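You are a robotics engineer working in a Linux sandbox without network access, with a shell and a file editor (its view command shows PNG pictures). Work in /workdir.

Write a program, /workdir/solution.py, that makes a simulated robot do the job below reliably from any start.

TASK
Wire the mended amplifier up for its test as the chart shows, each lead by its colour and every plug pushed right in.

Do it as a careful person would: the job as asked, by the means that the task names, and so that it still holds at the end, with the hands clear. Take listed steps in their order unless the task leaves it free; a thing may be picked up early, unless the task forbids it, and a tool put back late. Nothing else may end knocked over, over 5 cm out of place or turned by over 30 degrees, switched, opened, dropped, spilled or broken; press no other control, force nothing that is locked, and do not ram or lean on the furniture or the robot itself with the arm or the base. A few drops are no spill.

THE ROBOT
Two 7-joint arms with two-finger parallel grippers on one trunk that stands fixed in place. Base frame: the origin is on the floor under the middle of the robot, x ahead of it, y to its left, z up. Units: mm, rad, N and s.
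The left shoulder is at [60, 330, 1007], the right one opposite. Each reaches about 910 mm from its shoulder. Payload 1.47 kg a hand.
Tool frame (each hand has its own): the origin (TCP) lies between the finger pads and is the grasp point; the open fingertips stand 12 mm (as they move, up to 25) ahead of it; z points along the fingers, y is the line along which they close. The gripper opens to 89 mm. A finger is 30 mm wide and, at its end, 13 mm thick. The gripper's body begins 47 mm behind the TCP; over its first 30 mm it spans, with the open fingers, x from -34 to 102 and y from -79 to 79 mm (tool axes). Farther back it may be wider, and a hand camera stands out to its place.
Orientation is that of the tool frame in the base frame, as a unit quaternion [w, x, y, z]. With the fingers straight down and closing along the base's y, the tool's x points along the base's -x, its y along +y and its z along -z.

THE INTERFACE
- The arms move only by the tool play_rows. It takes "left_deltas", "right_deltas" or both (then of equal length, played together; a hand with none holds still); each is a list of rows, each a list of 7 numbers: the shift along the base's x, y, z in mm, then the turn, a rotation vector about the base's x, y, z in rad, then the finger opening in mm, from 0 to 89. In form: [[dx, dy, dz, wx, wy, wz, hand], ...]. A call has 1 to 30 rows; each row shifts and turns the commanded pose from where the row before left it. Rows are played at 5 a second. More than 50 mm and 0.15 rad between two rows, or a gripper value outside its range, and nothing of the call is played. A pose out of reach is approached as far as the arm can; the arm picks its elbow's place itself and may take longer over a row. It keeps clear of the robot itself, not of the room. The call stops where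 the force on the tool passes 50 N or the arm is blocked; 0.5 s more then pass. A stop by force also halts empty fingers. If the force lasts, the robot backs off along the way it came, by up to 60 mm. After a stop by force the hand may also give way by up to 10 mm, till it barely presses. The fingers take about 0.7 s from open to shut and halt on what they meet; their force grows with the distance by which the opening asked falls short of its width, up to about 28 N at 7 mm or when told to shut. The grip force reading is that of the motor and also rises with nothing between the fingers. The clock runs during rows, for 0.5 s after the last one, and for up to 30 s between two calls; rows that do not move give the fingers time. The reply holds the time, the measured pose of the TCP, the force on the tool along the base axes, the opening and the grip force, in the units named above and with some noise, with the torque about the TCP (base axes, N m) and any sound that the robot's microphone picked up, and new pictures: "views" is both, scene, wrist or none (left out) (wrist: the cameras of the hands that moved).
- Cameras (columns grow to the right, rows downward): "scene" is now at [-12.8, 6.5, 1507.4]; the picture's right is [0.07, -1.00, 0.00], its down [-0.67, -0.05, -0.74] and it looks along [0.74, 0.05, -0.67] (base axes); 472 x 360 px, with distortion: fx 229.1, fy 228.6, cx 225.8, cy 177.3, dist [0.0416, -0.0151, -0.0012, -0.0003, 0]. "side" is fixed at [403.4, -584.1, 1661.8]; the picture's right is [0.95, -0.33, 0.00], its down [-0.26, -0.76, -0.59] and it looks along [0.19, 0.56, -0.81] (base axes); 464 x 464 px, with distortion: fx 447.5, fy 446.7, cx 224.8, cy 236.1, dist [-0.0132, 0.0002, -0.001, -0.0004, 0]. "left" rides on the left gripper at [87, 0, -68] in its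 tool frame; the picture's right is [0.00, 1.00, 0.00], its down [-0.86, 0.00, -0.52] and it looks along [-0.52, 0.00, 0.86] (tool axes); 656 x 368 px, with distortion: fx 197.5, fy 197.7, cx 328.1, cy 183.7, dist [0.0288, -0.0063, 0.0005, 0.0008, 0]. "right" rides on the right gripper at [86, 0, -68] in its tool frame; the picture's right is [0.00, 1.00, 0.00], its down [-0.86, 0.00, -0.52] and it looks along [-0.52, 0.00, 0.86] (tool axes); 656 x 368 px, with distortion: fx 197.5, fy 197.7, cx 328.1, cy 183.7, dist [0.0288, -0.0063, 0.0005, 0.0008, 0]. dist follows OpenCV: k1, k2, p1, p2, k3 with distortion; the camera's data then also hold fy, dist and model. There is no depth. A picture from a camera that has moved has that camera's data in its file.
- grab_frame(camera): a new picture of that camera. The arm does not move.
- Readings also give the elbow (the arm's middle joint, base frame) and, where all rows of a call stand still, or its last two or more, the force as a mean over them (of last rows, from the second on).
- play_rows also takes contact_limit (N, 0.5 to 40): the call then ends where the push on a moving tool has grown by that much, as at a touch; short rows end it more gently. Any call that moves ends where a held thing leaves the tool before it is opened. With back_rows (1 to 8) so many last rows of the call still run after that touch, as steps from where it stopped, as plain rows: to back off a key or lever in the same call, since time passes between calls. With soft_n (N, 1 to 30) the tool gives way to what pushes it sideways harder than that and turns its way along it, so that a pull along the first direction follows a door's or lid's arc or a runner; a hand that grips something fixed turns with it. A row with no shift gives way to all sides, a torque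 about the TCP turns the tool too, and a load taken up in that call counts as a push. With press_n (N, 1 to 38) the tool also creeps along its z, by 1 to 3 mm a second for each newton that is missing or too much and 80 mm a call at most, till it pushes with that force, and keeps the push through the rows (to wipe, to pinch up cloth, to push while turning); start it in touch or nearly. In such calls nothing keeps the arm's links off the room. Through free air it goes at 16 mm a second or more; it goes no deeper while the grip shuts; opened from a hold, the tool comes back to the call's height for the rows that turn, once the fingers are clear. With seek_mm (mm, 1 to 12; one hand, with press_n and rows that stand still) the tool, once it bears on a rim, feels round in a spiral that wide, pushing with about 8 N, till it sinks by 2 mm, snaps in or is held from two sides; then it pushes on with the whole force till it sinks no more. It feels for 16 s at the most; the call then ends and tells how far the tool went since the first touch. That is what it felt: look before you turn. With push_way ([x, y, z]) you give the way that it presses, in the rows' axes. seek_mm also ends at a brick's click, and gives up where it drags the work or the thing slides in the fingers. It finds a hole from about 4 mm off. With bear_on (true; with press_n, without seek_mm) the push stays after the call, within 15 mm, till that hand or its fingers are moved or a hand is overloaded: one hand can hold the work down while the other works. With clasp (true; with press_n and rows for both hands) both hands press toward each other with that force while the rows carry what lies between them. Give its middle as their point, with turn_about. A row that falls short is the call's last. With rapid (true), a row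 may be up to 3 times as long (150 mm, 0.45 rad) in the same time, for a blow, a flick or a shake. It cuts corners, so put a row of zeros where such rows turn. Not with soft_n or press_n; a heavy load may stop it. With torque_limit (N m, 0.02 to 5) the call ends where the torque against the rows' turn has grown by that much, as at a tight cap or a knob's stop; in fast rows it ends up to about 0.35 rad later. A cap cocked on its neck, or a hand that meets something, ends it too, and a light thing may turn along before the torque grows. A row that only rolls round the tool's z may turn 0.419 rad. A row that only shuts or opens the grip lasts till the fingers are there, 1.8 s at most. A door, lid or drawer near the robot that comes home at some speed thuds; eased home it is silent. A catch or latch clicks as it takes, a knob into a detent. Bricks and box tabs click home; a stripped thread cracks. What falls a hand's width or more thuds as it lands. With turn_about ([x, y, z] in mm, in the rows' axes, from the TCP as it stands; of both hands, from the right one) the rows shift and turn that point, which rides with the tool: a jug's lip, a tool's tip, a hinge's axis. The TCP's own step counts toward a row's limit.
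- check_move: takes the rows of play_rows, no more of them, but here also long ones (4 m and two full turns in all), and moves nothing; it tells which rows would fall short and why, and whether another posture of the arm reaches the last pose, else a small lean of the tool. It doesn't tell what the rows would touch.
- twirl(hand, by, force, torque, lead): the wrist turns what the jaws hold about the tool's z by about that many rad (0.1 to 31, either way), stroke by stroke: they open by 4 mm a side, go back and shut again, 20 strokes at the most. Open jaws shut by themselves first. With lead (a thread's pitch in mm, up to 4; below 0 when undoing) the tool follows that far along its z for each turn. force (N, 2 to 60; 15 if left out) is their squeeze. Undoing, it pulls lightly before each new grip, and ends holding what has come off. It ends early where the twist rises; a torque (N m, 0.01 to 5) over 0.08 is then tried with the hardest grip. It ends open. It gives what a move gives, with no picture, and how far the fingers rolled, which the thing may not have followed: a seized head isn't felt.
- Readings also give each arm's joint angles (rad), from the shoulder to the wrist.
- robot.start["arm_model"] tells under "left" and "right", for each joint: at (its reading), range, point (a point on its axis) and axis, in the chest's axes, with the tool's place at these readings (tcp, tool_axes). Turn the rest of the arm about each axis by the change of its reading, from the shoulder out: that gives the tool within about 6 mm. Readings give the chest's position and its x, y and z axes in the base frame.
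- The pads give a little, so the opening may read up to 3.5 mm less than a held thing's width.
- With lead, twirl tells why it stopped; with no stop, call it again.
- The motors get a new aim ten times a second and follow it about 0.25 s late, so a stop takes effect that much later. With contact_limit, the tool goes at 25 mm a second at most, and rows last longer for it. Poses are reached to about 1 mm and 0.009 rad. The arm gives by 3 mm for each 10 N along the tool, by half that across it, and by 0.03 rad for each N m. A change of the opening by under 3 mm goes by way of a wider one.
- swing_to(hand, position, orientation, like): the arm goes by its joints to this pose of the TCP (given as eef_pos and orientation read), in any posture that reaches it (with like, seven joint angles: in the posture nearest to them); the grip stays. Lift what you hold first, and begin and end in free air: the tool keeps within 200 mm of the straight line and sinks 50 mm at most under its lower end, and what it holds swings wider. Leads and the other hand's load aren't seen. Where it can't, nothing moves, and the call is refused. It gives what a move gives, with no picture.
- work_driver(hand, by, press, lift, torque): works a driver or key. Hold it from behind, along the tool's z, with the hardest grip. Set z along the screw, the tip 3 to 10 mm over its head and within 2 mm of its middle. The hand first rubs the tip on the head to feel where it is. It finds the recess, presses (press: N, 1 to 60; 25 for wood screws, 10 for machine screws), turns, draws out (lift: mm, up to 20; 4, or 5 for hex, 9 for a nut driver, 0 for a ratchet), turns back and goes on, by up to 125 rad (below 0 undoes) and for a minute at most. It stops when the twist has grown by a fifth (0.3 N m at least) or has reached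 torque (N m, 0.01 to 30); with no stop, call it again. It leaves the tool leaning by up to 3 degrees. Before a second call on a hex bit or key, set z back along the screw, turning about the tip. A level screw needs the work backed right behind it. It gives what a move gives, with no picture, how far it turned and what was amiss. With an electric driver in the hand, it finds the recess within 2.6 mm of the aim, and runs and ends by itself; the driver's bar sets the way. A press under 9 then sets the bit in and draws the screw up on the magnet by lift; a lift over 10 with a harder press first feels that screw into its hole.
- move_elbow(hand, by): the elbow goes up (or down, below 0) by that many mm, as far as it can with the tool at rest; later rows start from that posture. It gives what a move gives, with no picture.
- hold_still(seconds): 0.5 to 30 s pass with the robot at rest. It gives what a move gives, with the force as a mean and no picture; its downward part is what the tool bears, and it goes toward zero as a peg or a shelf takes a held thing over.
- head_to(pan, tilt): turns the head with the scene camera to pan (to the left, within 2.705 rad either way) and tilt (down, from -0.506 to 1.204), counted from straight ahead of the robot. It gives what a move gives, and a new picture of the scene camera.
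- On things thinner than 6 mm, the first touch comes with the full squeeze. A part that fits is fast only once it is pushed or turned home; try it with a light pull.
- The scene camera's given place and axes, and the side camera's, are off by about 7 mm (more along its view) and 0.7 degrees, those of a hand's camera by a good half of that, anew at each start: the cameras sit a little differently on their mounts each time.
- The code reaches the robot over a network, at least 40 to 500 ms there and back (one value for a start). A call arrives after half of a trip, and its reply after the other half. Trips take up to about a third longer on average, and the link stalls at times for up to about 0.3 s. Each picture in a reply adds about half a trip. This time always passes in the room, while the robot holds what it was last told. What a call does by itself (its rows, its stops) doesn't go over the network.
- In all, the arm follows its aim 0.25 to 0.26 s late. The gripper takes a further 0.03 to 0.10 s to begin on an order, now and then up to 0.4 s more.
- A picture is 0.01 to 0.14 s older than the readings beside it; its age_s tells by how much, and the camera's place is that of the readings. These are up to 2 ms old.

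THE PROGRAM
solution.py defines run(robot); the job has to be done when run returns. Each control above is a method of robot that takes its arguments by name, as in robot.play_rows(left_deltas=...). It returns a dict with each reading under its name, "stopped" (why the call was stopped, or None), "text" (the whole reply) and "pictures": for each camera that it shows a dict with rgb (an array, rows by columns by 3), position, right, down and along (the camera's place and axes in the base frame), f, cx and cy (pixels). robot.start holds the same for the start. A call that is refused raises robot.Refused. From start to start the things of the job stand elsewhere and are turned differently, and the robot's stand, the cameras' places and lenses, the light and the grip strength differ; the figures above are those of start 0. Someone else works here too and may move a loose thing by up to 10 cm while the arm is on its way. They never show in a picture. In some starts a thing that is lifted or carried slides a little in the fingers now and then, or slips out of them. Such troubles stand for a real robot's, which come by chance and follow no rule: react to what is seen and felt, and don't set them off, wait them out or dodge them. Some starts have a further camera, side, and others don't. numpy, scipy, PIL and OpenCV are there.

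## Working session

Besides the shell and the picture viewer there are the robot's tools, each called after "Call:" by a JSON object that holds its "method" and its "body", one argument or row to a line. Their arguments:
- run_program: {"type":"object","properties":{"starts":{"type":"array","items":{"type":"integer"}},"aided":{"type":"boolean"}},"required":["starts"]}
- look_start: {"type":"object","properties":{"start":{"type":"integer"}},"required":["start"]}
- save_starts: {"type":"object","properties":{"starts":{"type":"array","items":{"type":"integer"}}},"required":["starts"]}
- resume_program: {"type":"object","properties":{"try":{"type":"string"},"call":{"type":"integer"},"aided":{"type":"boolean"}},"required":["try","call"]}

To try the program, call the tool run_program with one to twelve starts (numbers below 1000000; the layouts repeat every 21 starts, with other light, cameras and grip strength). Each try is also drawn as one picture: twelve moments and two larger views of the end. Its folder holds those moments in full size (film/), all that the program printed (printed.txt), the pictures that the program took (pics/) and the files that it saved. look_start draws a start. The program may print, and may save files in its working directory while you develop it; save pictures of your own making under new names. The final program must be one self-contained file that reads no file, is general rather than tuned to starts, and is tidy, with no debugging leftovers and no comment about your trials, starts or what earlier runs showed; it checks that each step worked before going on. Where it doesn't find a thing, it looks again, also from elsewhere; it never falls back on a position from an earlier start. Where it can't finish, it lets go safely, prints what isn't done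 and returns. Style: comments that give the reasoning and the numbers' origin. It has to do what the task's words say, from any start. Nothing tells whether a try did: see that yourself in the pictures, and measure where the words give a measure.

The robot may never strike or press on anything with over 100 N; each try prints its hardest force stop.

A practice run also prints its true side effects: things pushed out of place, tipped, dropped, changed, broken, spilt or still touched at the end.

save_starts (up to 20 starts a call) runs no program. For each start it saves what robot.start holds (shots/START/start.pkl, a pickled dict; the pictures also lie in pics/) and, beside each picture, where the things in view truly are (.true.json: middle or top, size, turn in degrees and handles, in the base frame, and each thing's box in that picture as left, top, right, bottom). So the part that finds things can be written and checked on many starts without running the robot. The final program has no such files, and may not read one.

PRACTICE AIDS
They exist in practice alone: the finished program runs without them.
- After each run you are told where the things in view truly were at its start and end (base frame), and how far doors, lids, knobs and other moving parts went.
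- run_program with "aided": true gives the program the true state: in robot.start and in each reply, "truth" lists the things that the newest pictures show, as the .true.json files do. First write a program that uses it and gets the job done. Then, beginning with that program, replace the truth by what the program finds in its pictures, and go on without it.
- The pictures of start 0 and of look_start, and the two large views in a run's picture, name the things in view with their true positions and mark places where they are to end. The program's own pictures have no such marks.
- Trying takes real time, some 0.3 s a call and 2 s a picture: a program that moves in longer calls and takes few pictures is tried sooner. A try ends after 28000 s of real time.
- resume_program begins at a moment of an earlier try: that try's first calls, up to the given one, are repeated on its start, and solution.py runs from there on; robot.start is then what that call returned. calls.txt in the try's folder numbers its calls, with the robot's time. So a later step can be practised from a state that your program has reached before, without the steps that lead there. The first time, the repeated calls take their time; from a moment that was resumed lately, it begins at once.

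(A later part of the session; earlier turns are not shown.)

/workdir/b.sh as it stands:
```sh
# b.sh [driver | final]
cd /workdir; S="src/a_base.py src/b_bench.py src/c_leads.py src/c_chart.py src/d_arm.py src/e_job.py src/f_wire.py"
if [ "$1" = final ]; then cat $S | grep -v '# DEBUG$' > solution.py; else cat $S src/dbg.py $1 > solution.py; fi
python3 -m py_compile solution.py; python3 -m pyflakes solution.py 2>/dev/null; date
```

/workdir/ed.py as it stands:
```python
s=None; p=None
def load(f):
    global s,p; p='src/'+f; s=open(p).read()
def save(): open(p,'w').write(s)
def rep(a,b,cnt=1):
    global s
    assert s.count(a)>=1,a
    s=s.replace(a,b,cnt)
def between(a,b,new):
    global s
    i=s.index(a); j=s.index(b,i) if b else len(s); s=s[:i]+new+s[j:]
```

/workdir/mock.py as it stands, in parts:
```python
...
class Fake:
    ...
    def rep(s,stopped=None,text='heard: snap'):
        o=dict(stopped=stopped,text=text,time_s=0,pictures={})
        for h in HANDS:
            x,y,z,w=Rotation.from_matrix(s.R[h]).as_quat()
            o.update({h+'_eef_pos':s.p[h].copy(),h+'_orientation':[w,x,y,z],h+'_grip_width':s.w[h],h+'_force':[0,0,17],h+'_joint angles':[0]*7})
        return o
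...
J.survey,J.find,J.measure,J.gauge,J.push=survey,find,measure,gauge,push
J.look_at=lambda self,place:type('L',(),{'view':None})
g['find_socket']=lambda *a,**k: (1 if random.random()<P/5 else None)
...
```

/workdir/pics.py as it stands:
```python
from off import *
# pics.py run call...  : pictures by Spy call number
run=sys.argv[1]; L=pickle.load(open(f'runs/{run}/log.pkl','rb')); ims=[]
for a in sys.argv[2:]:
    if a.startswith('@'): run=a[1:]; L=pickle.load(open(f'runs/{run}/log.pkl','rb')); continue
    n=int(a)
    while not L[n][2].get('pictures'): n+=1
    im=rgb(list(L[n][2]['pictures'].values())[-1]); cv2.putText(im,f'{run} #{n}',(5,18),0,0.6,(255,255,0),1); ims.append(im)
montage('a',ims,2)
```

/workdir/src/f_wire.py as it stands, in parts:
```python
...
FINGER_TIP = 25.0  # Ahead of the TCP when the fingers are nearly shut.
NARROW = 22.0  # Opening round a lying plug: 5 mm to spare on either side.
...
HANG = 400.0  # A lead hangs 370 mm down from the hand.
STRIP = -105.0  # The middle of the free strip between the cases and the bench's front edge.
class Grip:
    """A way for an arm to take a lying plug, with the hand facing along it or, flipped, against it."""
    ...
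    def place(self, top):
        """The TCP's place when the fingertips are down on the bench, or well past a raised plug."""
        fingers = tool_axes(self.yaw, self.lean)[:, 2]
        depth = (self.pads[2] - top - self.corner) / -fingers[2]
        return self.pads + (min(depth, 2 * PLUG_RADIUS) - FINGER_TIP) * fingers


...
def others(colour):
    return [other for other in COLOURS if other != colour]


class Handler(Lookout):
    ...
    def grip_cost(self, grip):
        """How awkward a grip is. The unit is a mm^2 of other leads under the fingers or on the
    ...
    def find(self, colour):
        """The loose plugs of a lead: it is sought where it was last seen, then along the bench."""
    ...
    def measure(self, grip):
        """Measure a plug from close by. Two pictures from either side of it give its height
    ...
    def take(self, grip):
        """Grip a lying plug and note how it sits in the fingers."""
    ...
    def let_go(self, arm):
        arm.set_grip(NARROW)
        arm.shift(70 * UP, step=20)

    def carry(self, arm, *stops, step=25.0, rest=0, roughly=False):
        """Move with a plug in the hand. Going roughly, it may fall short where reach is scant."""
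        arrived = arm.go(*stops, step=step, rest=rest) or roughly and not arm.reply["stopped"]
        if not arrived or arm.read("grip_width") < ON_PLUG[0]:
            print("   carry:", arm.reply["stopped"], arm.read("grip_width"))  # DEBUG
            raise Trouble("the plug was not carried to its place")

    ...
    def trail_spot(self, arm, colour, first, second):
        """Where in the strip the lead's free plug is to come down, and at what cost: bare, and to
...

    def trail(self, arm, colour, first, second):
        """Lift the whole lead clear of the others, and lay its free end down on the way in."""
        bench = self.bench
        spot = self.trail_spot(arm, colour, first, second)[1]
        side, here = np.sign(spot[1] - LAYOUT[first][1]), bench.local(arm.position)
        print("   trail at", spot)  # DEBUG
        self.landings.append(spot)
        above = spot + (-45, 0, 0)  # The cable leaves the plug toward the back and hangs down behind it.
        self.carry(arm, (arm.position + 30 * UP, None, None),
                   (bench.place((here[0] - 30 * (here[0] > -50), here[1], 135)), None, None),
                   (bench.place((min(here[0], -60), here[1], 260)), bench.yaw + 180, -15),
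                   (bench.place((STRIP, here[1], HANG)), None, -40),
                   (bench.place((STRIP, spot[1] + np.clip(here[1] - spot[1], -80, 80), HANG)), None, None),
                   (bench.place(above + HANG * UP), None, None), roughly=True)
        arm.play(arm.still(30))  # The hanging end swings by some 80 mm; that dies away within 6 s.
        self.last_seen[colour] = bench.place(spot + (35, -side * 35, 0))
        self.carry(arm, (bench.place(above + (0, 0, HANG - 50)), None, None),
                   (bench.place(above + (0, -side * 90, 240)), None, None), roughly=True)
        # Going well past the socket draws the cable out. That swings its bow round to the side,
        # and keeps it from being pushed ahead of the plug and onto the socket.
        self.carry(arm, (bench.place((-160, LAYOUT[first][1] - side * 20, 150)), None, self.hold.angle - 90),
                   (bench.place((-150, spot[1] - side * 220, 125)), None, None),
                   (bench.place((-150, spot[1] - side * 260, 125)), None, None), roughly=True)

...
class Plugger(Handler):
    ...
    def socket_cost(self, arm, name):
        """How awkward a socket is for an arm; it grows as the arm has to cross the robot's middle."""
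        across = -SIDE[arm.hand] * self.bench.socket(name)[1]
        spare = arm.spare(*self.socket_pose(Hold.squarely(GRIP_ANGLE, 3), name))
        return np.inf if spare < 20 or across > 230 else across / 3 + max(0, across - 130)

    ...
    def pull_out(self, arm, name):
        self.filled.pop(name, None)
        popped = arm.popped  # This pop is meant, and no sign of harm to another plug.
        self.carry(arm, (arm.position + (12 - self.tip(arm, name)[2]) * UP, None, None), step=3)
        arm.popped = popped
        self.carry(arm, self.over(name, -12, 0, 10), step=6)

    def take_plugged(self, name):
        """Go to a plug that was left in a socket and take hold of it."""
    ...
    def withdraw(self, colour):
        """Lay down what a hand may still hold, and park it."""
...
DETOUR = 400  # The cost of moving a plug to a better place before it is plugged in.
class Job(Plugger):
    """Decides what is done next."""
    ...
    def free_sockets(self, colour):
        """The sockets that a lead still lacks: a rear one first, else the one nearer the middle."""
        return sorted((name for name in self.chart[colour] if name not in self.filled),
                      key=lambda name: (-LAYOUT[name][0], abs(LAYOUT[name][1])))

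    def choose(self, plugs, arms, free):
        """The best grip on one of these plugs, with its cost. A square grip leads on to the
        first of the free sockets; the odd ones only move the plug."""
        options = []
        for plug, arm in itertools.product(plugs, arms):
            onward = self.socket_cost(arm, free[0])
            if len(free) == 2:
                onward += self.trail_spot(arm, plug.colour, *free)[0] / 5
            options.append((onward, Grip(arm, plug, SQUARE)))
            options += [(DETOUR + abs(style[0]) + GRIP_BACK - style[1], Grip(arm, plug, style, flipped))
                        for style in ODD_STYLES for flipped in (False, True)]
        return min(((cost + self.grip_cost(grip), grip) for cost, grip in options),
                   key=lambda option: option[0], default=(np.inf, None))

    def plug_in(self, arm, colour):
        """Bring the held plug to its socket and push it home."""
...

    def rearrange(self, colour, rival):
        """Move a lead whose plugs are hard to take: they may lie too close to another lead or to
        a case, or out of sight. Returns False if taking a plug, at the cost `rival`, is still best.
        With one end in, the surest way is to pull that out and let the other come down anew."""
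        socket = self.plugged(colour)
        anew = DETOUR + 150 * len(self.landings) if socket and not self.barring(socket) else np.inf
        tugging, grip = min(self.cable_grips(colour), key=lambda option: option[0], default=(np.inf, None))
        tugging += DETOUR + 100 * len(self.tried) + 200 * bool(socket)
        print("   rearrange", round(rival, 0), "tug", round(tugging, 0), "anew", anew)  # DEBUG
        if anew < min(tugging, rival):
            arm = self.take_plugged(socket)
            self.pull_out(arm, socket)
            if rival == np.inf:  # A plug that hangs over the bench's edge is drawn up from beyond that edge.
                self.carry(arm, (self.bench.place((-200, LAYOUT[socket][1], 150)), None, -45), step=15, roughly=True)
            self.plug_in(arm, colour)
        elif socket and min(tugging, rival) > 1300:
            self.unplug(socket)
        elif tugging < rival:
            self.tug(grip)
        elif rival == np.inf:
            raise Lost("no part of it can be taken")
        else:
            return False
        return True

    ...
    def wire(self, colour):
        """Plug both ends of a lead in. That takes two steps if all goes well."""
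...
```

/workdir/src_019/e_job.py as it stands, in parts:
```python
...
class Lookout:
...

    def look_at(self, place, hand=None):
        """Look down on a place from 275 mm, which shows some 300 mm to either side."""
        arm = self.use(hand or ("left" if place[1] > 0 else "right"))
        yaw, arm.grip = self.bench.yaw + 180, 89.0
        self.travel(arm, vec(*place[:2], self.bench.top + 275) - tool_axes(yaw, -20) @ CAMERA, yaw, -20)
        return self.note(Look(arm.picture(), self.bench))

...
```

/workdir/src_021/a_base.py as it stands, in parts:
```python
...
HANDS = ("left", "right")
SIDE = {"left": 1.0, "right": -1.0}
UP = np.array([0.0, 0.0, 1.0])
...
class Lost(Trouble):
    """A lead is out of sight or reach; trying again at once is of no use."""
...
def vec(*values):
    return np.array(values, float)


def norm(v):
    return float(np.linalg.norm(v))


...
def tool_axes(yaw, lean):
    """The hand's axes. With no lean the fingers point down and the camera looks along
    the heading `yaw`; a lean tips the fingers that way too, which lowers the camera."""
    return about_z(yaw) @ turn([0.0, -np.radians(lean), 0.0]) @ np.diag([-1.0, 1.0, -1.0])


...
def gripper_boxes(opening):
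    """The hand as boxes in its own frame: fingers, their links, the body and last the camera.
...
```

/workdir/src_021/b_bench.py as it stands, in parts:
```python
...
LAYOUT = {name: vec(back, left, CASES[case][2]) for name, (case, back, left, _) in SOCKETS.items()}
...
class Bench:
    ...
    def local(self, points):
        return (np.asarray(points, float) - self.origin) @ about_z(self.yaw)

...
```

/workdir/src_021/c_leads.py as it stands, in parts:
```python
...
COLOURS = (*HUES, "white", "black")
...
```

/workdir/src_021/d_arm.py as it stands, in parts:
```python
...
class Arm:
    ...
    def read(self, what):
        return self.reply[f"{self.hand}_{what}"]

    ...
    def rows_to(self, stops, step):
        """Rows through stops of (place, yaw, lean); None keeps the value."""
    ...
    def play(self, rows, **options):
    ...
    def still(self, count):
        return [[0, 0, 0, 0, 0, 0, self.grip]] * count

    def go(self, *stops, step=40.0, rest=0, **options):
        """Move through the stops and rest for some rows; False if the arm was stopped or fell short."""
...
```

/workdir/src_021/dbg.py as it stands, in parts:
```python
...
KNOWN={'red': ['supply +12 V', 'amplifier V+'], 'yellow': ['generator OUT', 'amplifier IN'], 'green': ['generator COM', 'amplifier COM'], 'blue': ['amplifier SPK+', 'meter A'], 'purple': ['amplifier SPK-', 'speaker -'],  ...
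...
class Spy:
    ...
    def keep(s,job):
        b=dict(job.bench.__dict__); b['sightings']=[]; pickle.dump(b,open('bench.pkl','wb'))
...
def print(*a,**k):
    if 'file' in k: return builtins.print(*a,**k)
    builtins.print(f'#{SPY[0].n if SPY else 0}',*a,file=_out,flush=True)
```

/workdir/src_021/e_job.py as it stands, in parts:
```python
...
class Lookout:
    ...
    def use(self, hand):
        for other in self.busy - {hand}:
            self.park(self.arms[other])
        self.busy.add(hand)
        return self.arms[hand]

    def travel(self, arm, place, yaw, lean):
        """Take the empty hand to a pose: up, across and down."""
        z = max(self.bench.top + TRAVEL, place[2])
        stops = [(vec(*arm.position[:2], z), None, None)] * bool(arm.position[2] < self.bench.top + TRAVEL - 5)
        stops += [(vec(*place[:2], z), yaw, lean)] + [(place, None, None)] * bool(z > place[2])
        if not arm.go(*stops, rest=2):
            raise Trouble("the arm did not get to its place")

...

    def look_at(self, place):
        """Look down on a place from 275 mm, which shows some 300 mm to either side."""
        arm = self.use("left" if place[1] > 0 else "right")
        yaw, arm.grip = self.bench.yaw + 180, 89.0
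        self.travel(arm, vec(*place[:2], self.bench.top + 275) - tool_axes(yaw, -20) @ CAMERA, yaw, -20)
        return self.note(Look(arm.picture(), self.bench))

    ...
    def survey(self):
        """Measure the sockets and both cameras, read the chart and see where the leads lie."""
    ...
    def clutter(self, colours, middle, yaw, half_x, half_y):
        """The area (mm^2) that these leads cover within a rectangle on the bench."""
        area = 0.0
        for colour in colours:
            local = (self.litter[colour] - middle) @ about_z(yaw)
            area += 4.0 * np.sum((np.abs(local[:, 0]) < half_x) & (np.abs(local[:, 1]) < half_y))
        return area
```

```bash
cd /workdir && cat > e3.py <<'EOF'
from ed import *
load('e_job.py')
rep('''    def look_at(self, place):''','''    def look_at(self, place, hand=None):''')
rep('''arm = self.use("left" if place[1] > 0 else "right")''','''arm = self.use(hand or ("left" if place[1] > 0 else "right"))''')
save()
load('f_wire.py')
between('''    def trail(self, arm, colour, first, second):''','''        self.last_seen[colour] = bench.place(spot + (35''','''    def hoist(self, arm, above):
        """Lift the whole lead clear of the others, and let it hang over a point of the bench.
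        One that has been in a socket may be caught in other leads, so it is lifted with care."""
        bench, here = self.bench, self.bench.local(arm.position)
        self.carry(arm, (arm.position + 30 * UP, None, None),
                   (bench.place((here[0] - 30 * (here[0] > -50), here[1], max(135, here[2]))), None, None),
                   (bench.place((min(here[0], -60), here[1], 260)), bench.yaw + 180, -15),
                   (bench.place((STRIP, here[1], HANG)), None, -40),
                   roughly=True, **{"contact_limit": 8} if self.landings else {})
        self.carry(arm, (bench.place((STRIP, above[1] + np.clip(here[1] - above[1], -80, 80), HANG)), None, None),
                   (bench.place(above + HANG * UP), None, None), roughly=True)
        arm.play(arm.still(30))  # The hanging end swings by some 80 mm; that dies away within 6 s.

    def trail(self, arm, colour, first, second):
        """Bring a lead's first plug toward its socket, and lay its free end down on the way."""
        bench = self.bench
        spot = self.trail_spot(arm, colour, first, second)[1]
        side = np.sign(spot[1] - LAYOUT[first][1])
        print("   trail at", spot)  # DEBUG
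        above = spot + (-45, 0, 0)  # The cable leaves the plug toward the back and hangs down behind it.
        self.hoist(arm, above)
        self.landings.append(spot)
''')
rep('''    def carry(self, arm, *stops, step=25.0, rest=0, roughly=False):''','''    def carry(self, arm, *stops, step=25.0, roughly=False, **options):''')
rep('''arrived = arm.go(*stops, step=step, rest=rest) or''','''arrived = arm.go(*stops, step=step, **options) or''')
rep('''    def choose(self, plugs, arms, free):
        """The best grip on one of these plugs, with its cost. A square grip leads on to the
        first of the free sockets; the odd ones only move the plug."""
        options = []
        for plug, arm in itertools.product(plugs, arms):
            onward = self.socket_cost(arm, free[0])
''','''    def choose(self, plugs, arms, free=()):
        """The best grip on one of these plugs, with its cost. A square grip leads on to the
        first of the free sockets; the odd ones only move the plug."""
        options = []
        for plug, arm in itertools.product(plugs, arms):
            onward = self.socket_cost(arm, free[0]) if free else DETOUR
''')
rep('''    def rearrange(self, colour, rival):''','''    def straighten(self, arm, colour):
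        """Coils can make a lead too short to reach from its socket into the strip. So it is
        strung out along the strip, where the other hand takes the free plug and pulls it taut."""
        bench, side, hold = self.bench, SIDE[arm.hand], self.hold
        helper = next(other for other in self.arms.values() if other is not arm)

        def in_strip(left, height=0):
            return bench.place((STRIP - 10, left, height))

        start = min(range(-300, 301, 20), key=lambda left: abs(in_strip(left + 150 * side)[1]) / 4
                    + self.clutter(others(colour), in_strip(left + 70 * side), bench.yaw, 60, 130))
        self.hoist(arm, vec(-188, start, 0))
        # The hand ends leaning away from the lead, which makes room for the other one.
        self.carry(arm, (bench.place((-188, start, HANG - 50)), None, None),
                   (bench.place((-150, start + 110 * side, 210)), None, None),
                   (in_strip(start + 250 * side, 80), bench.yaw + 90 * side, -40),
                   (in_strip(start + 340 * side, 60), None, None), step=15, rest=3, roughly=True)
        self.busy.discard(arm.hand)
        try:
            plugs = self.look_at(in_strip(start + 60 * side), helper.hand).plugs(colour, 0.65)
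            cost, grip = self.choose([plug for plug in plugs if norm(plug.middle - arm.position) > 170], [helper])
            print("   straighten from", start, plugs, cost, arm.position)  # DEBUG
            if cost < np.inf:
                cost, grip = self.choose([self.measure(grip)], [helper])
            if cost < np.inf:
                self.take(grip)
                taut = in_strip(bench.local(arm.position)[1] - 400 * side, 50)
                helper.go((helper.position + 25 * UP, None, None), (taut, None, None), step=3, contact_limit=3)
                print("   taut", norm(helper.position - arm.position), helper.read("force"), grip.style, grip.yaw)  # DEBUG
                slack = in_strip(bench.local(helper.position)[1] + 20 * side, FINGER_TIP)
                helper.go((slack, None, None), step=4, contact_limit=4)
                self.let_go(helper)
        except Trouble as trouble:
            print("TROUBLE straighten:", trouble)  # DEBUG
        finally:
            self.withdraw(colour)
            self.busy.add(arm.hand)
            self.hold = hold

    def rearrange(self, colour, rival):''')
rep('''step=15, roughly=True)
            self.plug_in(arm, colour)''','''step=15, roughly=True)
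            if len(self.landings) > 1:
                self.straighten(arm, colour)
            self.plug_in(arm, colour)''')
save()
EOF
python3 e3.py && cat > src/t_red.py <<'EOF'

def run(robot):
    robot=Spy(robot); job=Job(robot)
    try:
        job.survey(); robot.keep(job)
        wire_steps=[0]; adv=job.advance
        def advance(c):
            wire_steps[0]+=1
            if wire_steps[0]>7: raise Lost('enough')
            adv(c)
        job.advance=advance
        job.wire('red')
        job.look_at(job.bench.place((-50,50,0)))
    except Exception:
        import traceback; print('CRASH', traceback.format_exc())
    robot.save()
EOF
bash b.sh && python3 mock.py 6 0.3 && bash b.sh src/t_red.py
```

```text
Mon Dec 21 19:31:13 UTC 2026
11
0
4
#332 CRASH Traceback (most recent call last):
  File "<string>", line 1486, in run
  File "<string>", line 1426, in wire
  File "<string>", line 1399, in advance
  File "<string>", line 1382, in rearrange
  File "<string>", line 1347, in straighten
TypeError: <lambda>() takes 2 positional arguments but 3 were given

#332 Not done: the yellow lead is not in generator OUT (it was not got to).
#332 Not done: the yellow lead is not in amplifier IN (it was not got to).
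#332 Not done: the green lead is not in generator COM (it was not got to).
#332 Not done: the green lead is not in amplifier COM (it was not got to).
#332 Not done: the blue lead is not in amplifier SPK+ (the fingers did not close on one plug).
#332 Not done: the white lead is not in speaker + (it was not got to).
#332 Not done: the black lead is not in supply 0 V (it was not got to).
#332 Not done: the black lead is not in amplifier GND (it was not got to).
#332 real time 5
calls 279 time 5
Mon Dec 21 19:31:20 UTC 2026
```

Call:
{"method": "run_program", "body": {
  "starts": [8,29,50],
  "aided": true
}}

```text
start 8: the program ran to its end; ended at 1204 s after 408 calls; force stops 0; side effects: none; picture: runs/023_start8/film.png
truly, at the start (base frame, mm): red test lead middle [587.0, -76.0, 751.0]; red plug middle [617.0, -26.0, 748.0], turned 176.0 degrees; red plug middle [565.0, -23.0, 748.0], turned 176.0 degrees; black test lead middle [714.0, -438.0, 745.0]; black plug middle [609.0, -402.0, 748.0], turned -95.0 degrees; black plug middle [604.0, -454.0, 748.0], turned -95.0 degrees; yellow test lead middle [577.0, -209.0, 745.0]; yellow plug middle [610.0, -103.0, 748.0], turned 176.0 degrees; yellow plug middle [558.0, -100.0, 748.0], turned 176.0 degrees; green test lead middle [819.0, 404.0, 745.0]; green plug middle [712.0, 375.0, 748.0], turned -61.0 degrees; green plug middle [737.0, 330.0, 748.0], turned -61.0 degrees; blue test lead middle [587.0, 330.0, 745.0]; blue plug middle [542.0, 230.0, 748.0], turned -11.0 degrees; blue plug middle [593.0, 220.0, 748.0], turned -11.0 degrees; white test lead middle [753.0, 534.0, 745.0]
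truly, at the end (base frame, mm): red test lead middle [685.0, 81.0, 826.0]; red plug middle [640.0, 71.0, 759.0], turned -21.0 degrees; red plug middle [715.0, 55.0, 790.0], turned -87.0 degrees; black test lead middle [714.0, -438.0, 745.0]; black plug middle [609.0, -402.0, 748.0], turned -95.0 degrees; black plug middle [604.0, -454.0, 748.0], turned -95.0 degrees; yellow test lead middle [579.0, -209.0, 745.0]; yellow plug middle [610.0, -103.0, 748.0], turned 176.0 degrees; yellow plug middle [576.0, -102.0, 748.0], turned 166.0 degrees; green test lead middle [819.0, 404.0, 745.0]; green plug middle [712.0, 375.0, 748.0], turned -61.0 degrees; green plug middle [737.0, 330.0, 748.0], turned -61.0 degrees; blue test lead middle [586.0, 331.0, 745.0]; blue plug middle [541.0, 231.0, 748.0], turned -8.0 degrees; blue plug middle [593.0, 220.0, 748.0], turned -11.0 degrees; white test lead middle [753.0, 534.0, 745.0]

start 29: the program ran to its end; ended at 968 s after 367 calls; force stops 0; side effects: none; picture: runs/023_start29/film.png
truly, at the start (base frame, mm): red test lead middle [587.0, -76.0, 751.0]; red plug middle [617.0, -26.0, 748.0], turned 176.0 degrees; red plug middle [565.0, -23.0, 748.0], turned 176.0 degrees; black test lead middle [714.0, -439.0, 745.0]; black plug middle [609.0, -403.0, 748.0], turned -96.0 degrees; black plug middle [604.0, -454.0, 748.0], turned -96.0 degrees; yellow test lead middle [577.0, -209.0, 745.0]; yellow plug middle [610.0, -104.0, 748.0], turned 176.0 degrees; yellow plug middle [558.0, -100.0, 748.0], turned 176.0 degrees; green test lead middle [819.0, 404.0, 745.0]; green plug middle [712.0, 375.0, 748.0], turned -61.0 degrees; green plug middle [737.0, 329.0, 748.0], turned -61.0 degrees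; blue test lead middle [588.0, 330.0, 745.0]; blue plug middle [542.0, 229.0, 748.0], turned -11.0 degrees; blue plug middle [593.0, 220.0, 748.0], turned -11.0 degrees; white test lead middle [753.0, 534.0, 745.0]
truly, at the end (base frame, mm): red test lead middle [693.0, 81.0, 819.0]; red plug middle [625.0, 105.0, 754.0], turned 122.0 degrees; red plug middle [715.0, 55.0, 790.0], turned -89.0 degrees; black test lead middle [714.0, -439.0, 745.0]; black plug middle [609.0, -403.0, 748.0], turned -96.0 degrees; black plug middle [604.0, -454.0, 748.0], turned -96.0 degrees; yellow test lead middle [578.0, -209.0, 745.0]; yellow plug middle [610.0, -104.0, 748.0], turned 176.0 degrees; yellow plug middle [574.0, -102.0, 748.0], turned 166.0 degrees; green test lead middle [819.0, 404.0, 745.0]; green plug middle [712.0, 375.0, 748.0], turned -61.0 degrees; green plug middle [737.0, 329.0, 748.0], turned -61.0 degrees; blue test lead middle [588.0, 330.0, 745.0]; blue plug middle [542.0, 229.0, 748.0], turned -11.0 degrees; blue plug middle [593.0, 220.0, 748.0], turned -11.0 degrees; white test lead middle [753.0, 534.0, 745.0]

start 50: the program ran to its end; ended at 1219 s after 441 calls; force stops 0; side effects: none; picture: runs/023_start50/film.png
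truly, at the start (base frame, mm): red test lead middle [587.0, -76.0, 751.0]; red plug middle [617.0, -26.0, 748.0], turned 176.0 degrees; red plug middle [565.0, -23.0, 748.0], turned 176.0 degrees; black test lead middle [714.0, -439.0, 745.0]; black plug middle [609.0, -403.0, 748.0], turned -96.0 degrees; black plug middle [604.0, -454.0, 748.0], turned -96.0 degrees; yellow test lead middle [577.0, -209.0, 745.0]; yellow plug middle [610.0, -104.0, 748.0], turned 176.0 degrees; yellow plug middle [558.0, -100.0, 748.0], turned 176.0 degrees; green test lead middle [819.0, 404.0, 745.0]; green plug middle [712.0, 375.0, 748.0], turned -61.0 degrees; green plug middle [737.0, 329.0, 748.0], turned -61.0 degrees; blue test lead middle [588.0, 330.0, 745.0]; blue plug middle [542.0, 229.0, 748.0], turned -11.0 degrees; blue plug middle [593.0, 220.0, 748.0], turned -11.0 degrees; white test lead middle [753.0, 534.0, 745.0]
truly, at the end (base frame, mm): red test lead middle [685.0, 81.0, 823.0]; red plug middle [637.0, 60.0, 755.0], turned -48.0 degrees; red plug middle [715.0, 55.0, 790.0], turned -89.0 degrees; black test lead middle [714.0, -439.0, 745.0]; black plug middle [609.0, -403.0, 748.0], turned -96.0 degrees; black plug middle [604.0, -454.0, 748.0], turned -96.0 degrees; yellow test lead middle [578.0, -209.0, 745.0]; yellow plug middle [610.0, -104.0, 748.0], turned 176.0 degrees; yellow plug middle [575.0, -102.0, 748.0], turned 166.0 degrees; green test lead middle [819.0, 404.0, 745.0]; green plug middle [712.0, 375.0, 748.0], turned -61.0 degrees; green plug middle [737.0, 329.0, 748.0], turned -61.0 degrees; blue test lead middle [587.0, 332.0, 745.0]; blue plug middle [538.0, 234.0, 748.0], turned -12.0 degrees; blue plug middle [593.0, 220.0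, 748.0], turned -11.0 degrees; white test lead middle [753.0, 534.0, 745.0]
```

```bash
cd /workdir; sed -i "s/J.look_at=lambda self,place:type('L',(),{'view':None})/J.look_at=lambda self,place,hand=None:type('L',(),{'view':None,'plugs':staticmethod(lambda c,l:[Plug(c,vec(*place[:2],747.5),-90 if hand=='right' else 90,score=0.9)])})/" mock.py; for s in 8 29 50; do echo == $s; sed 's/ \+/ /g' runs/023_start$s/notes.txt | grep -vE "gauge|entry|seek|look .*\[\]$|push: snap|pop" | cut -c1-170 | sed -n '15,48p'; done
```

```text
== 8
#30 trail at [-143. 155. 0.]
#51 DONE amplifier V+
#55 red look [-108. 120.] [(639,78,747.4 y-179 d0 s0.69)]
#67 rearrange 670.0 tug inf anew 550
#76 trail at [-143. 155. 0.]
#112 DONE amplifier V+
#128 rearrange inf tug inf anew 700
#145 straighten from -40 [(569,195,747.4 y-129 d0 s0.95), (556,353,747.4 y88 d0 s0.66)] inf [555.2 308.8 801.9]
#147 trail at [-143. -65. 0.]
#169 DONE amplifier V+
#193 rearrange inf tug inf anew 850
#208 straighten from -20 [(571,214,747.4 y-129 d0 s0.94), (558,375,747.4 y86 d0 s0.66)] inf [555.2 328.8 801.9]
#210 trail at [-143. 155. 0.]
#230 DONE amplifier V+
#246 rearrange inf tug inf anew 1000
#263 straighten from -40 [(570,194,747.4 y-133 d0 s0.94)] inf [555.2 308.8 801.9]
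#265 trail at [-143. -65. 0.]
#285 DONE amplifier V+
#309 rearrange inf tug inf anew 1150
#324 straighten from -40 [(570,194,747.4 y-134 d0 s0.93), (558,353,747.4 y89 d0 s0.65)] inf [555.2 308.8 801.9]
#326 trail at [-143. 155. 0.]
#346 DONE amplifier V+
#362 rearrange inf tug inf anew 1300
#379 straighten from -40 [(567,190,747.4 y-136 d0 s0.95)] inf [555.2 308.8 801.9]
#381 trail at [-143. -65. 0.]
#404 DONE amplifier V+
#406 TROUBLE red lead: enough
#408 real time 1267
== 29
#31 trail at [-143. 155. 0.]
#50 DONE amplifier V+
#54 red look [-108. 120.] [(626,93,747.5 y144 d0 s0.84)]
#54 rearrange inf tug inf anew 550
#62 trail at [-143. 155. 0.]
#81 DONE amplifier V+
#85 red look [-108. 120.] [(628,92,747.5 y152 d0 s0.88)]
#85 rearrange inf tug inf anew 700
#100 straighten from -40 [(567,176,747.5 y-87 d0 s0.97), (543,299,747.5 y99 d0 s0.75), (582,361,747.5 y-168 d0 s0.66)] inf [554.4 310.1 802. ]
#102 trail at [-143. -65. 0.]
#123 DONE amplifier V+
#127 red look [-108. -30.] [(631,98,747.5 y174 d0 s0.68)]
#131 red look [-90. -0.] [(629,96,747.5 y169 d0 s0.73)]
#135 red look [ -90. -200.] [(629,106,747.5 y-162 d0 s0.75)]
#139 red look [-90. 200.] [(628,87,747.5 y146 d0 s0.81)]
#139 rearrange inf tug inf anew 850
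#154 straighten from -40 [(565,170,747.5 y-87 d0 s0.97), (537,307,747.5 y92 d0 s0.77)] inf [554.4 310.1 802. ]
#156 trail at [-143. 155. 0.]
#222 TROUBLE red lead: the plug did not go in
#223 put down 28 [-71.3 31.2 130. ] -172
#232 red look [-94.5 27.3] [(587,40,747.5 y175 d0 s0.80)]
#232 left takes (587,40,747.5 y175 d0 s0.80) cost 110 style (8.0, 20.0) yaw 175
#236 measured (587,40,751.7 y175 d17 s0.80) low -0.9
#236 now cost 113 style (8.0, 20.0) yaw 175
#239 take: past 10.4 width 12.2 shoulder [-19.8 -0. 18.7] angle 16.4
#239 trail at [-143. -65. 0.]
#259 DONE amplifier V+
#283 rearrange inf tug inf anew 1150
#298 straighten from -40 [(575,196,747.5 y-92 d0 s0.97), (549,346,747.5 y115 d0 s0.76), (567,309,747.5 y111 d0 s0.67)] inf [554.4 310.1 802. ]
#300 trail at [-143. 155. 0.]
#321 DONE amplifier V+
#325 red look [-108. 120.] [(632,92,747.5 y148 d0 s0.82)]
#325 rearrange inf tug inf anew 1300
#340 straighten from -40 [(567,173,747.5 y-94 d0 s0.97), (544,349,747.5 y105 d0 s0.68), (565,278,747.5 y106 d0 s0.68), (559,299,747.5 y105 d0 s0.67)] inf [554.4 310.1 802
== 50
#31 trail at [-143. 155. 0.]
#68 DONE amplifier V+
#84 rearrange inf tug inf anew 550
#94 trail at [-143. 155. 0.]
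#129 DONE amplifier V+
#145 rearrange inf tug inf anew 700
#162 straighten from -40 [(564,188,747.5 y-141 d0 s0.95)] inf [555.5 310.1 802. ]
#164 trail at [-143. -65. 0.]
#187 DONE amplifier V+
#211 rearrange inf tug inf anew 850
#226 straighten from -40 [(566,183,747.5 y-133 d0 s0.95)] inf [555.5 310.1 802. ]
#228 trail at [-143. 155. 0.]
#267 DONE amplifier V+
#283 rearrange inf tug inf anew 1000
#300 straighten from -40 [(565,180,747.5 y-136 d0 s0.96)] inf [555.5 310.1 802. ]
#302 trail at [-143. -65. 0.]
#322 DONE amplifier V+
#330 red look [-90. -0.] [(641,70,747.5 y-102 d0 s0.69)]
#334 red look [ -90. -200.] [(641,73,747.5 y-90 d0 s0.71)]
#346 rearrange inf tug inf anew 1150
#361 straighten from -40 [(562,175,747.5 y-132 d0 s0.96)] inf [555.5 310.1 802. ]
#363 trail at [-143. 155. 0.]
#382 DONE amplifier V+
#386 red look [-108. 120.] [(637,70,747.5 y-126 d0 s0.71)]
#390 red look [-90. -0.] [(636,76,747.5 y-113 d0 s0.76)]
#396 red look [ -90. -200.] [(636,88,747.5 y-103 d0 s0.88)]
#396 rearrange inf tug inf anew 1300
#413 straighten from -40 [(566,177,747.5 y-132 d0 s0.96)] inf [555.5 310.1 802. ]
#415 trail at [-143. -65. 0.]
#437 DONE amplifier V+
#439 TROUBLE red lead: enough
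#441 real time 1296
```

```bash
cd /workdir && python3 pics.py 023_start8 145 @023_start29 100 @023_start50 162 @023_start29 154; grep -n "^#14[0-6]" runs/023_start8/calls.log | cut -c1-200; sed -n '143,147p' runs/023_start8/calls.txt | cut -c1-150
```

```text
140:#140 play_ t=395.5 l n=6 p=[ 482.8 -31.4 1141.1] F=[-1.1 -0.2 -0.8] w=11.9 q=[-0.2 -0.2 1. 1.9 -0.4 0.9 1. ]
141:#141 play_ t=402.4 l n=30 p=[ 482.5 -31.9 1141.2] F=[ 0.6 0.5 -0.7] w=11.9 q=[-0.2 -0.2 1. 1.9 -0.4 0.9 1. ]
142:#142 play_ t=410.4 l n=30 p=[554.4 218.8 822. ] F=[-0.9 -0.6 0.4] w=11.9 q=[-0.9 0.6 1. 2.1 0.3 0.7 -1.8]
143:#143 play_ t=413.3 l n=10 p=[554. 309.1 802.7] F=[-0.5 -0.2 -0.4] w=11.9 q=[-1.1 0.7 0.9 2.1 0.2 0.8 -2. ]
144:#144 play_ t=417.3 r n=16 p=[497.8 29. 922.2] F=[ 0.5 -0.5 0.2] w=88.9 q=[ 0.3 0.2 0.5 2. -0.5 0.7 1.1]
145:#145 grab_ came=right
146:#146 play_ t=421.0 r n=2 p=[ 498.2 28.7 1000.3] F=[-0.4 -1. -1.2] w=88.9 q=[ 0.3 0.1 0.5 1.9 -0.4 0.9 1. ]
143 413.3 s play_rows
144 417.3 s play_rows
145 417.7 s grab_frame
146 421.0 s play_rows
147 423.7 s swing_to
```

View /workdir/v/a.png

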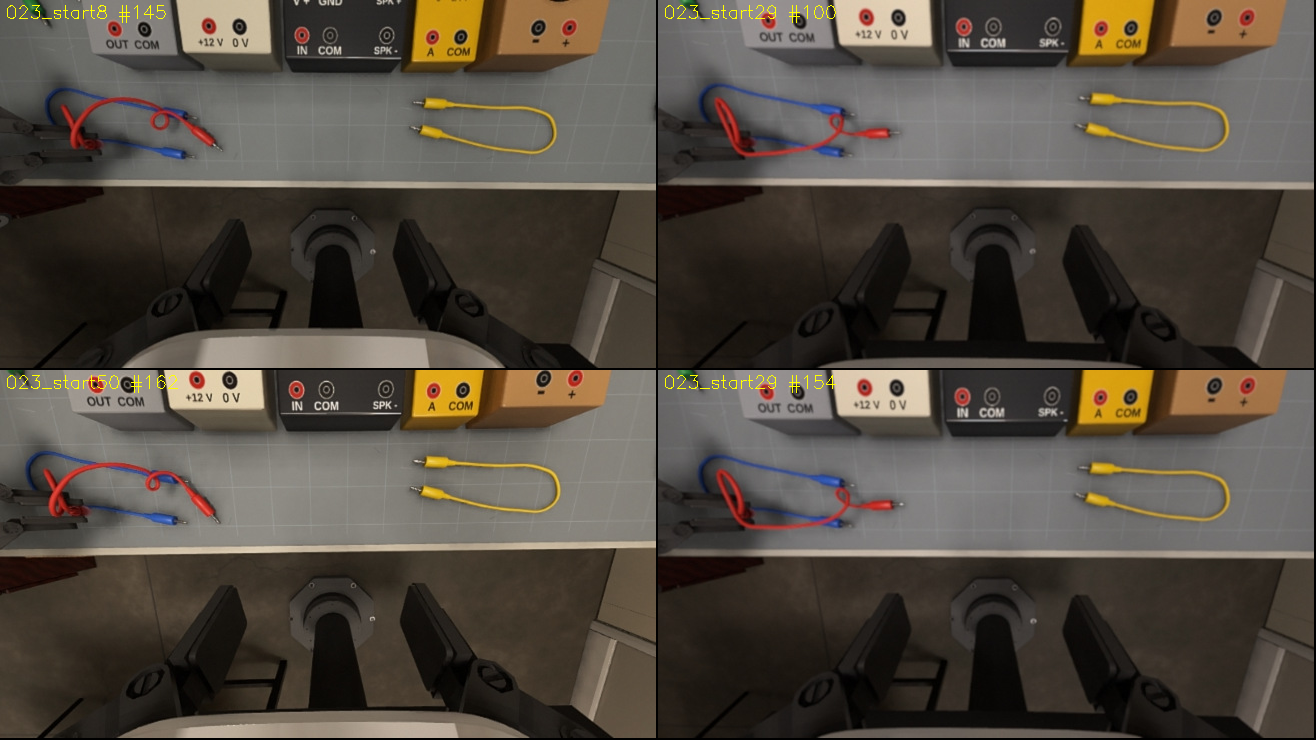

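```bash
cd /workdir && cat > e4.py <<'EOF'
from ed import *
load('f_wire.py')
between('''        start = min(range(-300, 301, 20)''','''        except Trouble as trouble:
            print("TROUBLE straighten''','''        start = min(range(-300, 301, 20), key=lambda left: abs(in_strip(left + 120 * side)[1]) / 4
                    + self.clutter(others(colour), in_strip(left + 80 * side), bench.yaw, 60, 130))
        self.hoist(arm, vec(-188, start, 0))
        # A coiled lead spans only 120 mm, so the two hands lean away from each other.
        self.carry(arm, (bench.place((-188, start, HANG - 50)), None, None),
                   (bench.place((-150, start + 60 * side, 210)), None, None),
                   (in_strip(start + 170 * side, 70), bench.yaw + 90 * side, -52),
                   (in_strip(start + 260 * side, 60), None, None), step=15, rest=3, roughly=True)
        self.busy.discard(arm.hand)
        try:
            plugs = self.look_at(in_strip(start + 90 * side), helper.hand).plugs(colour, 0.75)
            grips = [Grip(helper, plug, (-32, 14)) for plug in plugs
                     if (arm.position - plug.middle)[1] * side > 90 and plug.axis[1] * side < -0.3]
            print("   straighten from", start, plugs, [self.grip_cost(grip) for grip in grips], arm.position)  # DEBUG
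            if grips and self.grip_cost(grips[0]) < np.inf:
                helper.grip = NARROW
                self.travel(helper, grips[0].place(bench.top) + 90 * UP, grips[0].yaw, grips[0].lean)
                self.take(grips[0])
                helper.go((helper.position + 25 * UP, None, None), (in_strip(start - 130 * side, 50), bench.yaw - 90 * side, None),
                          step=3, contact_limit=3)
                print("   taut", norm(helper.position - arm.position), helper.read("force"), helper.reply["stopped"])  # DEBUG
                helper.go((in_strip(bench.local(helper.position)[1] + 20 * side, FINGER_TIP), None, None), step=4, contact_limit=4)
                self.let_go(helper)
                self.look_at(in_strip(start), helper.hand)  # DEBUG
''')
rep('''    def choose(self, plugs, arms, free=()):''','''    def choose(self, plugs, arms, free):''')
rep('''free[0]) if free else DETOUR''','''free[0])''')
save()
EOF
python3 e4.py && cat > src/t_res.py <<'EOF'

def run(robot):
    robot=Spy(robot); job=Job(robot)
    try:
        job.bench.__dict__.update(pickle.loads(BENCH)); job.chart=KNOWN; job.busy=set()
        for h in HANDS: job.arms[h].grip=job.arms[h].read('grip_width')
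        job.filled={'amplifier V+':'red'}; job.landings=[vec(-143,-365,0)]*2
        for c in COLOURS: job.last_seen[c]=job.bench.place((-90,0,0))
        job.look_at(job.bench.place((-90,100,0)))
        job.rearrange('red',np.inf); job.withdraw('red')
        plugs=job.find('red')
        cost,grip=job.choose(plugs,job.arms.values(),job.free_sockets('red')); print('cost',cost,grip and grip.style)
        if cost<500: job.advance('red'); job.withdraw('red')
        job.look_at(job.bench.place((-50,50,0)))
    except Exception:
        import traceback; print('CRASH', traceback.format_exc())
    robot.save()
EOF
cat > res.sh <<'EOF'
# res.sh run driver : debug build with that run's bench
cd /workdir; python3 -c "print('BENCH=',open('runs/$1/bench.pkl','rb').read())" > /tmp/drv.py; cat $2 >> /tmp/drv.py; bash b.sh /tmp/drv.py
EOF
bash res.sh 023_start8 src/t_res.py; sed -n '50,55p' runs/023_start8/calls.txt
```

```text
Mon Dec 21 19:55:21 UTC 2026
50 155.6 s play_rows
51 157.4 s play_rows
52 159.1 s play_rows
53 162.8 s swing_to
54 166.1 s play_rows
55 166.5 s grab_frame
```

Call:
{"method": "resume_program", "body": {
  "try": "023_start8",
  "call": 53,
  "aided": true
}}

```text
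start 8: the program ran to its end; ended at 400 s after 90 calls; force stops 0; side effects: none; picture: runs/024_start8/film.png
truly, at the start (base frame, mm): red test lead middle [587.0, -76.0, 751.0]; red plug middle [617.0, -26.0, 748.0], turned 176.0 degrees; red plug middle [565.0, -23.0, 748.0], turned 176.0 degrees; black test lead middle [714.0, -438.0, 745.0]; black plug middle [609.0, -402.0, 748.0], turned -95.0 degrees; black plug middle [604.0, -454.0, 748.0], turned -95.0 degrees; yellow test lead middle [577.0, -209.0, 745.0]; yellow plug middle [610.0, -103.0, 748.0], turned 176.0 degrees; yellow plug middle [558.0, -100.0, 748.0], turned 176.0 degrees; green test lead middle [819.0, 404.0, 745.0]; green plug middle [712.0, 375.0, 748.0], turned -61.0 degrees; green plug middle [737.0, 330.0, 748.0], turned -61.0 degrees; blue test lead middle [587.0, 330.0, 745.0]; blue plug middle [542.0, 230.0, 748.0], turned -11.0 degrees; blue plug middle [593.0, 220.0, 748.0], turned -11.0 degrees; white test lead middle [753.0, 534.0, 745.0]
truly, at the end (base frame, mm): red test lead middle [685.0, 79.0, 826.0]; red plug middle [640.0, 67.0, 759.0], turned -19.0 degrees; red plug middle [715.0, 55.0, 790.0], turned -88.0 degrees; black test lead middle [714.0, -438.0, 745.0]; black plug middle [609.0, -402.0, 748.0], turned -95.0 degrees; black plug middle [604.0, -454.0, 748.0], turned -95.0 degrees; yellow test lead middle [578.0, -209.0, 745.0]; yellow plug middle [610.0, -103.0, 748.0], turned 176.0 degrees; yellow plug middle [575.0, -102.0, 748.0], turned 166.0 degrees; green test lead middle [819.0, 404.0, 745.0]; green plug middle [712.0, 375.0, 748.0], turned -61.0 degrees; green plug middle [737.0, 330.0, 748.0], turned -61.0 degrees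; blue test lead middle [587.0, 330.0, 745.0]; blue plug middle [542.0, 230.0, 748.0], turned -11.0 degrees; blue plug middle [593.0, 220.0, 748.0], turned -11.0 degrees; white test lead middle [753.0, 534.0, 745.0]
```

```bash
cd /workdir; sed 's/ \+/ /g' runs/024_start8/notes.txt | cut -c1-170; grep -E "grab|>>" runs/024_start8/calls.log | cut -c1-260 | head -20
```

```text
#2 rearrange inf tug inf anew 700
#8 ['heard: pop']
#17 straighten from -40 [(567,151,747.4 y-138 d0 s0.97)] [] [555.3 228.8 801.9]
#19 trail at [-143. 155. 0.]
#28 gauge 2.0 F [ 0.4 -0.6 -0.5]
#32 entry: off [-0.6 -0.6 2.2] left 13.5 F [-0.3 0. 1.3]
#33 seek: [-0.4 0.9 5.2] False
#35 push: snap False proud 4.5 F 3.5 w 11.5 [-7.9 3.2 18.1] 4.5
#41 gauge 2.3 F [-0.3 0. -0.1]
#46 entry: off [-1.3 0.7 2.4] left 14.5 F [-0.9 1. 0.2]
#47 seek: [-0.8 0.8 4.5] False
#50 push: snap False proud 1.7 F 1.1 w 11.5 [-7. 2.4 15.1] 2.2 [-7.6 3.3 18.3] 1.7
#56 gauge 2.8 F [ 0.4 -0.3 0.8]
#61 entry: off [ 0.1 -0.5 1.8] left 13.9 F [-1. 0.4 1.4]
#62 seek: [-1.2 1. 4.6] False
#67 push: snap True proud 0.1 F 1.2 w 11.7 [-9. 3.5 17.2] 3.9 [-6.3 0.6 15.2] 0.7* [-3. 1. 16.6] 0.6* [-3.5 1.5 19.6] 0.1*
#70 DONE amplifier V+
#74 red look [-108. 120.] []
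#76 red look [-90. 200.] []
#78 red look [-90. -0.] []
#80 red look [ -0. 420.] []
#84 red look [ -90. -200.] []
#86 red look [ 0. -420.] []
#86 cost inf None
#90 real time 321
#2 grab_ came=left
#8 play_ t=178.4 l n=9 p=[698. 52.9 834.7] F=[-1. 0.8 0. ] w=11.5 q=[ 0.3 0.7 0.2 1.9 -2.5 1. 2.7] >> ['heard: pop']
#17 grab_ came=right
#28 play_ cont=3 t=265.3 l n=14 p=[685.1 54.7 824.6] F=[ 0.4 -0.6 -0.5] w=11.5 q=[ 1. 0.8 -0.4 1.9 -2.4 0.7 3. ] >> ["stopped in row 7 (left hand): contact's line, as far along as th"]
#32 play_ cont=5 t=272.9 l n=9 p=[697.9 54.7 823.1] F=[-0.3 0. 1.3] w=11.5 q=[ 0.9 0.8 -0.4 1.8 -2.4 0.8 3. ] >> ["stopped in row 7 (left hand): contact's line, as far along as th"]
#33 play_ pres=12 seek=6 push=[0, 0, -1] t=276.1 l n=2 p=[697. 54.5 814.6] F=[ 0.9 -0.9 0.7] w=11.5 q=[ 0.9 0.8 -0.4 1.8 -2.3 0.8 2.9] >> ['the left tool went since the first touch: [-1.1, -0.2, -8.0]', 'stopped in row 2 (left hand): it sank and bears again, o
#41 play_ cont=3 t=290.5 l n=16 p=[686.5 53.9 824.7] F=[-0.3 0. -0.1] w=11.5 q=[ 0.9 0.7 -0.3 1.9 -2.4 0.8 2.9] >> ["stopped in row 9 (left hand): contact's line, as far along as th"]
#46 play_ cont=5 t=304.2 l n=9 p=[698.6 54. 824.3] F=[-0.9 1. 0.2] w=11.5 q=[ 0.8 0.8 -0.3 1.8 -2.4 0.8 2.9] >> ["stopped in row 6 (left hand): contact's line, as far along as th"]
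#47 play_ pres=12 seek=6 push=[0, 0, -1] t=307.9 l n=2 p=[696.9 54.7 814.3] F=[ 0.4 -1.2 -0.7] w=11.5 q=[ 0.8 0.8 -0.3 1.8 -2.4 0.8 2.9] >> ['the left tool went since the first touch: [-1.7, 0.9, -9.6]', 'stopped in row 2 (left hand): it sank and bears again, 
#56 play_ cont=3 t=324.5 l n=16 p=[686.2 54.8 825.2] F=[ 0.4 -0.3 0.8] w=11.7 q=[ 0.9 0.7 -0.3 1.9 -2.4 0.8 2.9] >> ["stopped in row 10 (left hand): contact's line, as far along as t"]
#61 play_ cont=5 t=338.3 l n=8 p=[697.7 54.8 824.2] F=[-1. 0.4 1.4] w=11.7 q=[ 0.8 0.8 -0.3 1.8 -2.4 0.8 2.9] >> ["stopped in row 6 (left hand): contact's line, as far along as th"]
#62 play_ pres=12 seek=6 push=[0, 0, -1] t=341.8 l n=2 p=[696.1 54.7 814.7] F=[0.8 0.6 0. ] w=11.7 q=[ 0.8 0.8 -0.3 1.8 -2.4 0.8 2.9] >> ['the left tool went since the first touch: [-1.6, -0.1, -9.2]', 'stopped in row 2 (left hand): it sank and bears again, or
#64 play_ t=345.3 l n=3 p=[695.7 54.5 810.7] F=[-6.3 0.6 15.2] w=11.7 q=[ 0.8 0.8 -0.3 1.8 -2.3 0.8 2.9] >> ['heard: snap']
#74 grab_ came=left
#76 grab_ came=left
#78 grab_ came=left
#80 grab_ came=left
#84 grab_ came=right
#86 grab_ came=right
#90 grab_ came=left
```

```bash
cd /workdir && cat > src/t_res2.py <<'EOF'

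def run(robot):
    robot=Spy(robot); job=Job(robot); bench=job.bench
    try:
        job.bench.__dict__.update(pickle.loads(BENCH)); job.chart=KNOWN; job.busy=set()
        for h in HANDS: job.arms[h].grip=job.arms[h].read('grip_width')
        job.filled={'amplifier V+':'red'}
        for c in COLOURS: job.last_seen[c]=job.bench.place((-90,0,0))
        arm=job.take_plugged('amplifier V+'); job.pull_out(arm,'amplifier V+'); helper=job.arms['right']
        S=lambda l,h=0: bench.place((STRIP-10,l,h))
        job.carry(arm,(bench.place((-40,45,200)),None,None),(S(-20,260),bench.yaw+180,-40),(S(0,200),bench.yaw+90,-30),(S(100,50),None,-30),roughly=True)
        job.busy=set()
        def pts(a,pose=None):
            place,axes=pose or a.pose
            return place+np.concatenate([np.stack(np.meshgrid(*np.linspace(low, high, 7).T), -1).reshape(-1, 3) for low, high in gripper_boxes(NARROW)])@axes.T
        for left,h,lean in ((180,45,-30),(250,40,-15),(320,35,0)):
            job.carry(arm,(S(left-60,h),None,lean),(S(left,h),None,lean),step=12,rest=2,roughly=True)
            plugs=job.look_at(S(left-220),'right').plugs('red',0.75)
            print(lean,arm.position,plugs)
            plugs=[p for p in plugs if p.axis[1]<-0.3]
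            if not plugs: continue
            for style in ((-32,14),(-24,20),(-12,20),(0,20)):
                for fl in (False,True):
                    g=Grip(helper,plugs[0],style,fl); P=g.place(bench.top)
                    gap=np.linalg.norm(pts(arm)[:,None]-pts(helper,(P,tool_axes(g.yaw,g.lean))),axis=-1).min()
                    c=job.grip_cost(g); txt=''
                    if c<np.inf and style[0] in (-32,-12):
                        rows,_=helper.rows_to([(P+140*UP,g.yaw,g.lean),(P,None,None)],49)
                        rows=[[float(v) for v in r[:6]]+[22.0] for r in rows]
                        if len(rows)<=30: txt=robot.check_move(right_deltas=rows)['text'][:230]
                    print('   ',style,fl,'gap',round(gap),'cost',round(c,0),txt)
    except Exception:
        import traceback; print('CRASH', traceback.format_exc())
    robot.save()
EOF
bash res.sh 023_start8 src/t_res2.py
```

```text
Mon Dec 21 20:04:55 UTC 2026
```

Call:
{"method": "resume_program", "body": {
  "try": "023_start8",
  "call": 53,
  "aided": true
}}

```text
start 8: the program ran to its end; ended at 233 s after 22 calls; force stops 0; side effects: rig red lead b is still touched; picture: runs/025_start8/film.png
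truly, at the start (base frame, mm): red test lead middle [587.0, -76.0, 751.0]; red plug middle [617.0, -26.0, 748.0], turned 176.0 degrees; red plug middle [565.0, -23.0, 748.0], turned 176.0 degrees; black test lead middle [714.0, -438.0, 745.0]; black plug middle [609.0, -402.0, 748.0], turned -95.0 degrees; black plug middle [604.0, -454.0, 748.0], turned -95.0 degrees; yellow test lead middle [577.0, -209.0, 745.0]; yellow plug middle [610.0, -103.0, 748.0], turned 176.0 degrees; yellow plug middle [558.0, -100.0, 748.0], turned 176.0 degrees; green test lead middle [819.0, 404.0, 745.0]; green plug middle [712.0, 375.0, 748.0], turned -61.0 degrees; green plug middle [737.0, 330.0, 748.0], turned -61.0 degrees; blue test lead middle [587.0, 330.0, 745.0]; blue plug middle [542.0, 230.0, 748.0], turned -11.0 degrees; blue plug middle [593.0, 220.0, 748.0], turned -11.0 degrees; white test lead middle [753.0, 534.0, 745.0]
truly, at the end (base frame, mm): red test lead middle [561.0, 258.0, 762.0]; red plug middle [586.0, 165.0, 748.0], turned 33.0 degrees; red plug middle [555.0, 344.0, 756.0], turned -180.0 degrees; black test lead middle [714.0, -438.0, 745.0]; black plug middle [609.0, -402.0, 748.0], turned -95.0 degrees; black plug middle [604.0, -454.0, 748.0], turned -95.0 degrees; yellow test lead middle [578.0, -209.0, 745.0]; yellow plug middle [610.0, -103.0, 748.0], turned 176.0 degrees; yellow plug middle [575.0, -102.0, 748.0], turned 166.0 degrees; green test lead middle [819.0, 404.0, 745.0]; green plug middle [712.0, 375.0, 748.0], turned -61.0 degrees; green plug middle [737.0, 330.0, 748.0], turned -61.0 degrees; blue test lead middle [587.0, 330.0, 745.0]; blue plug middle [542.0, 230.0, 748.0], turned -11.0 degrees; blue plug middle [593.0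, 220.0, 748.0], turned -11.0 degrees; white test lead middle [753.0, 534.0, 745.0]
```

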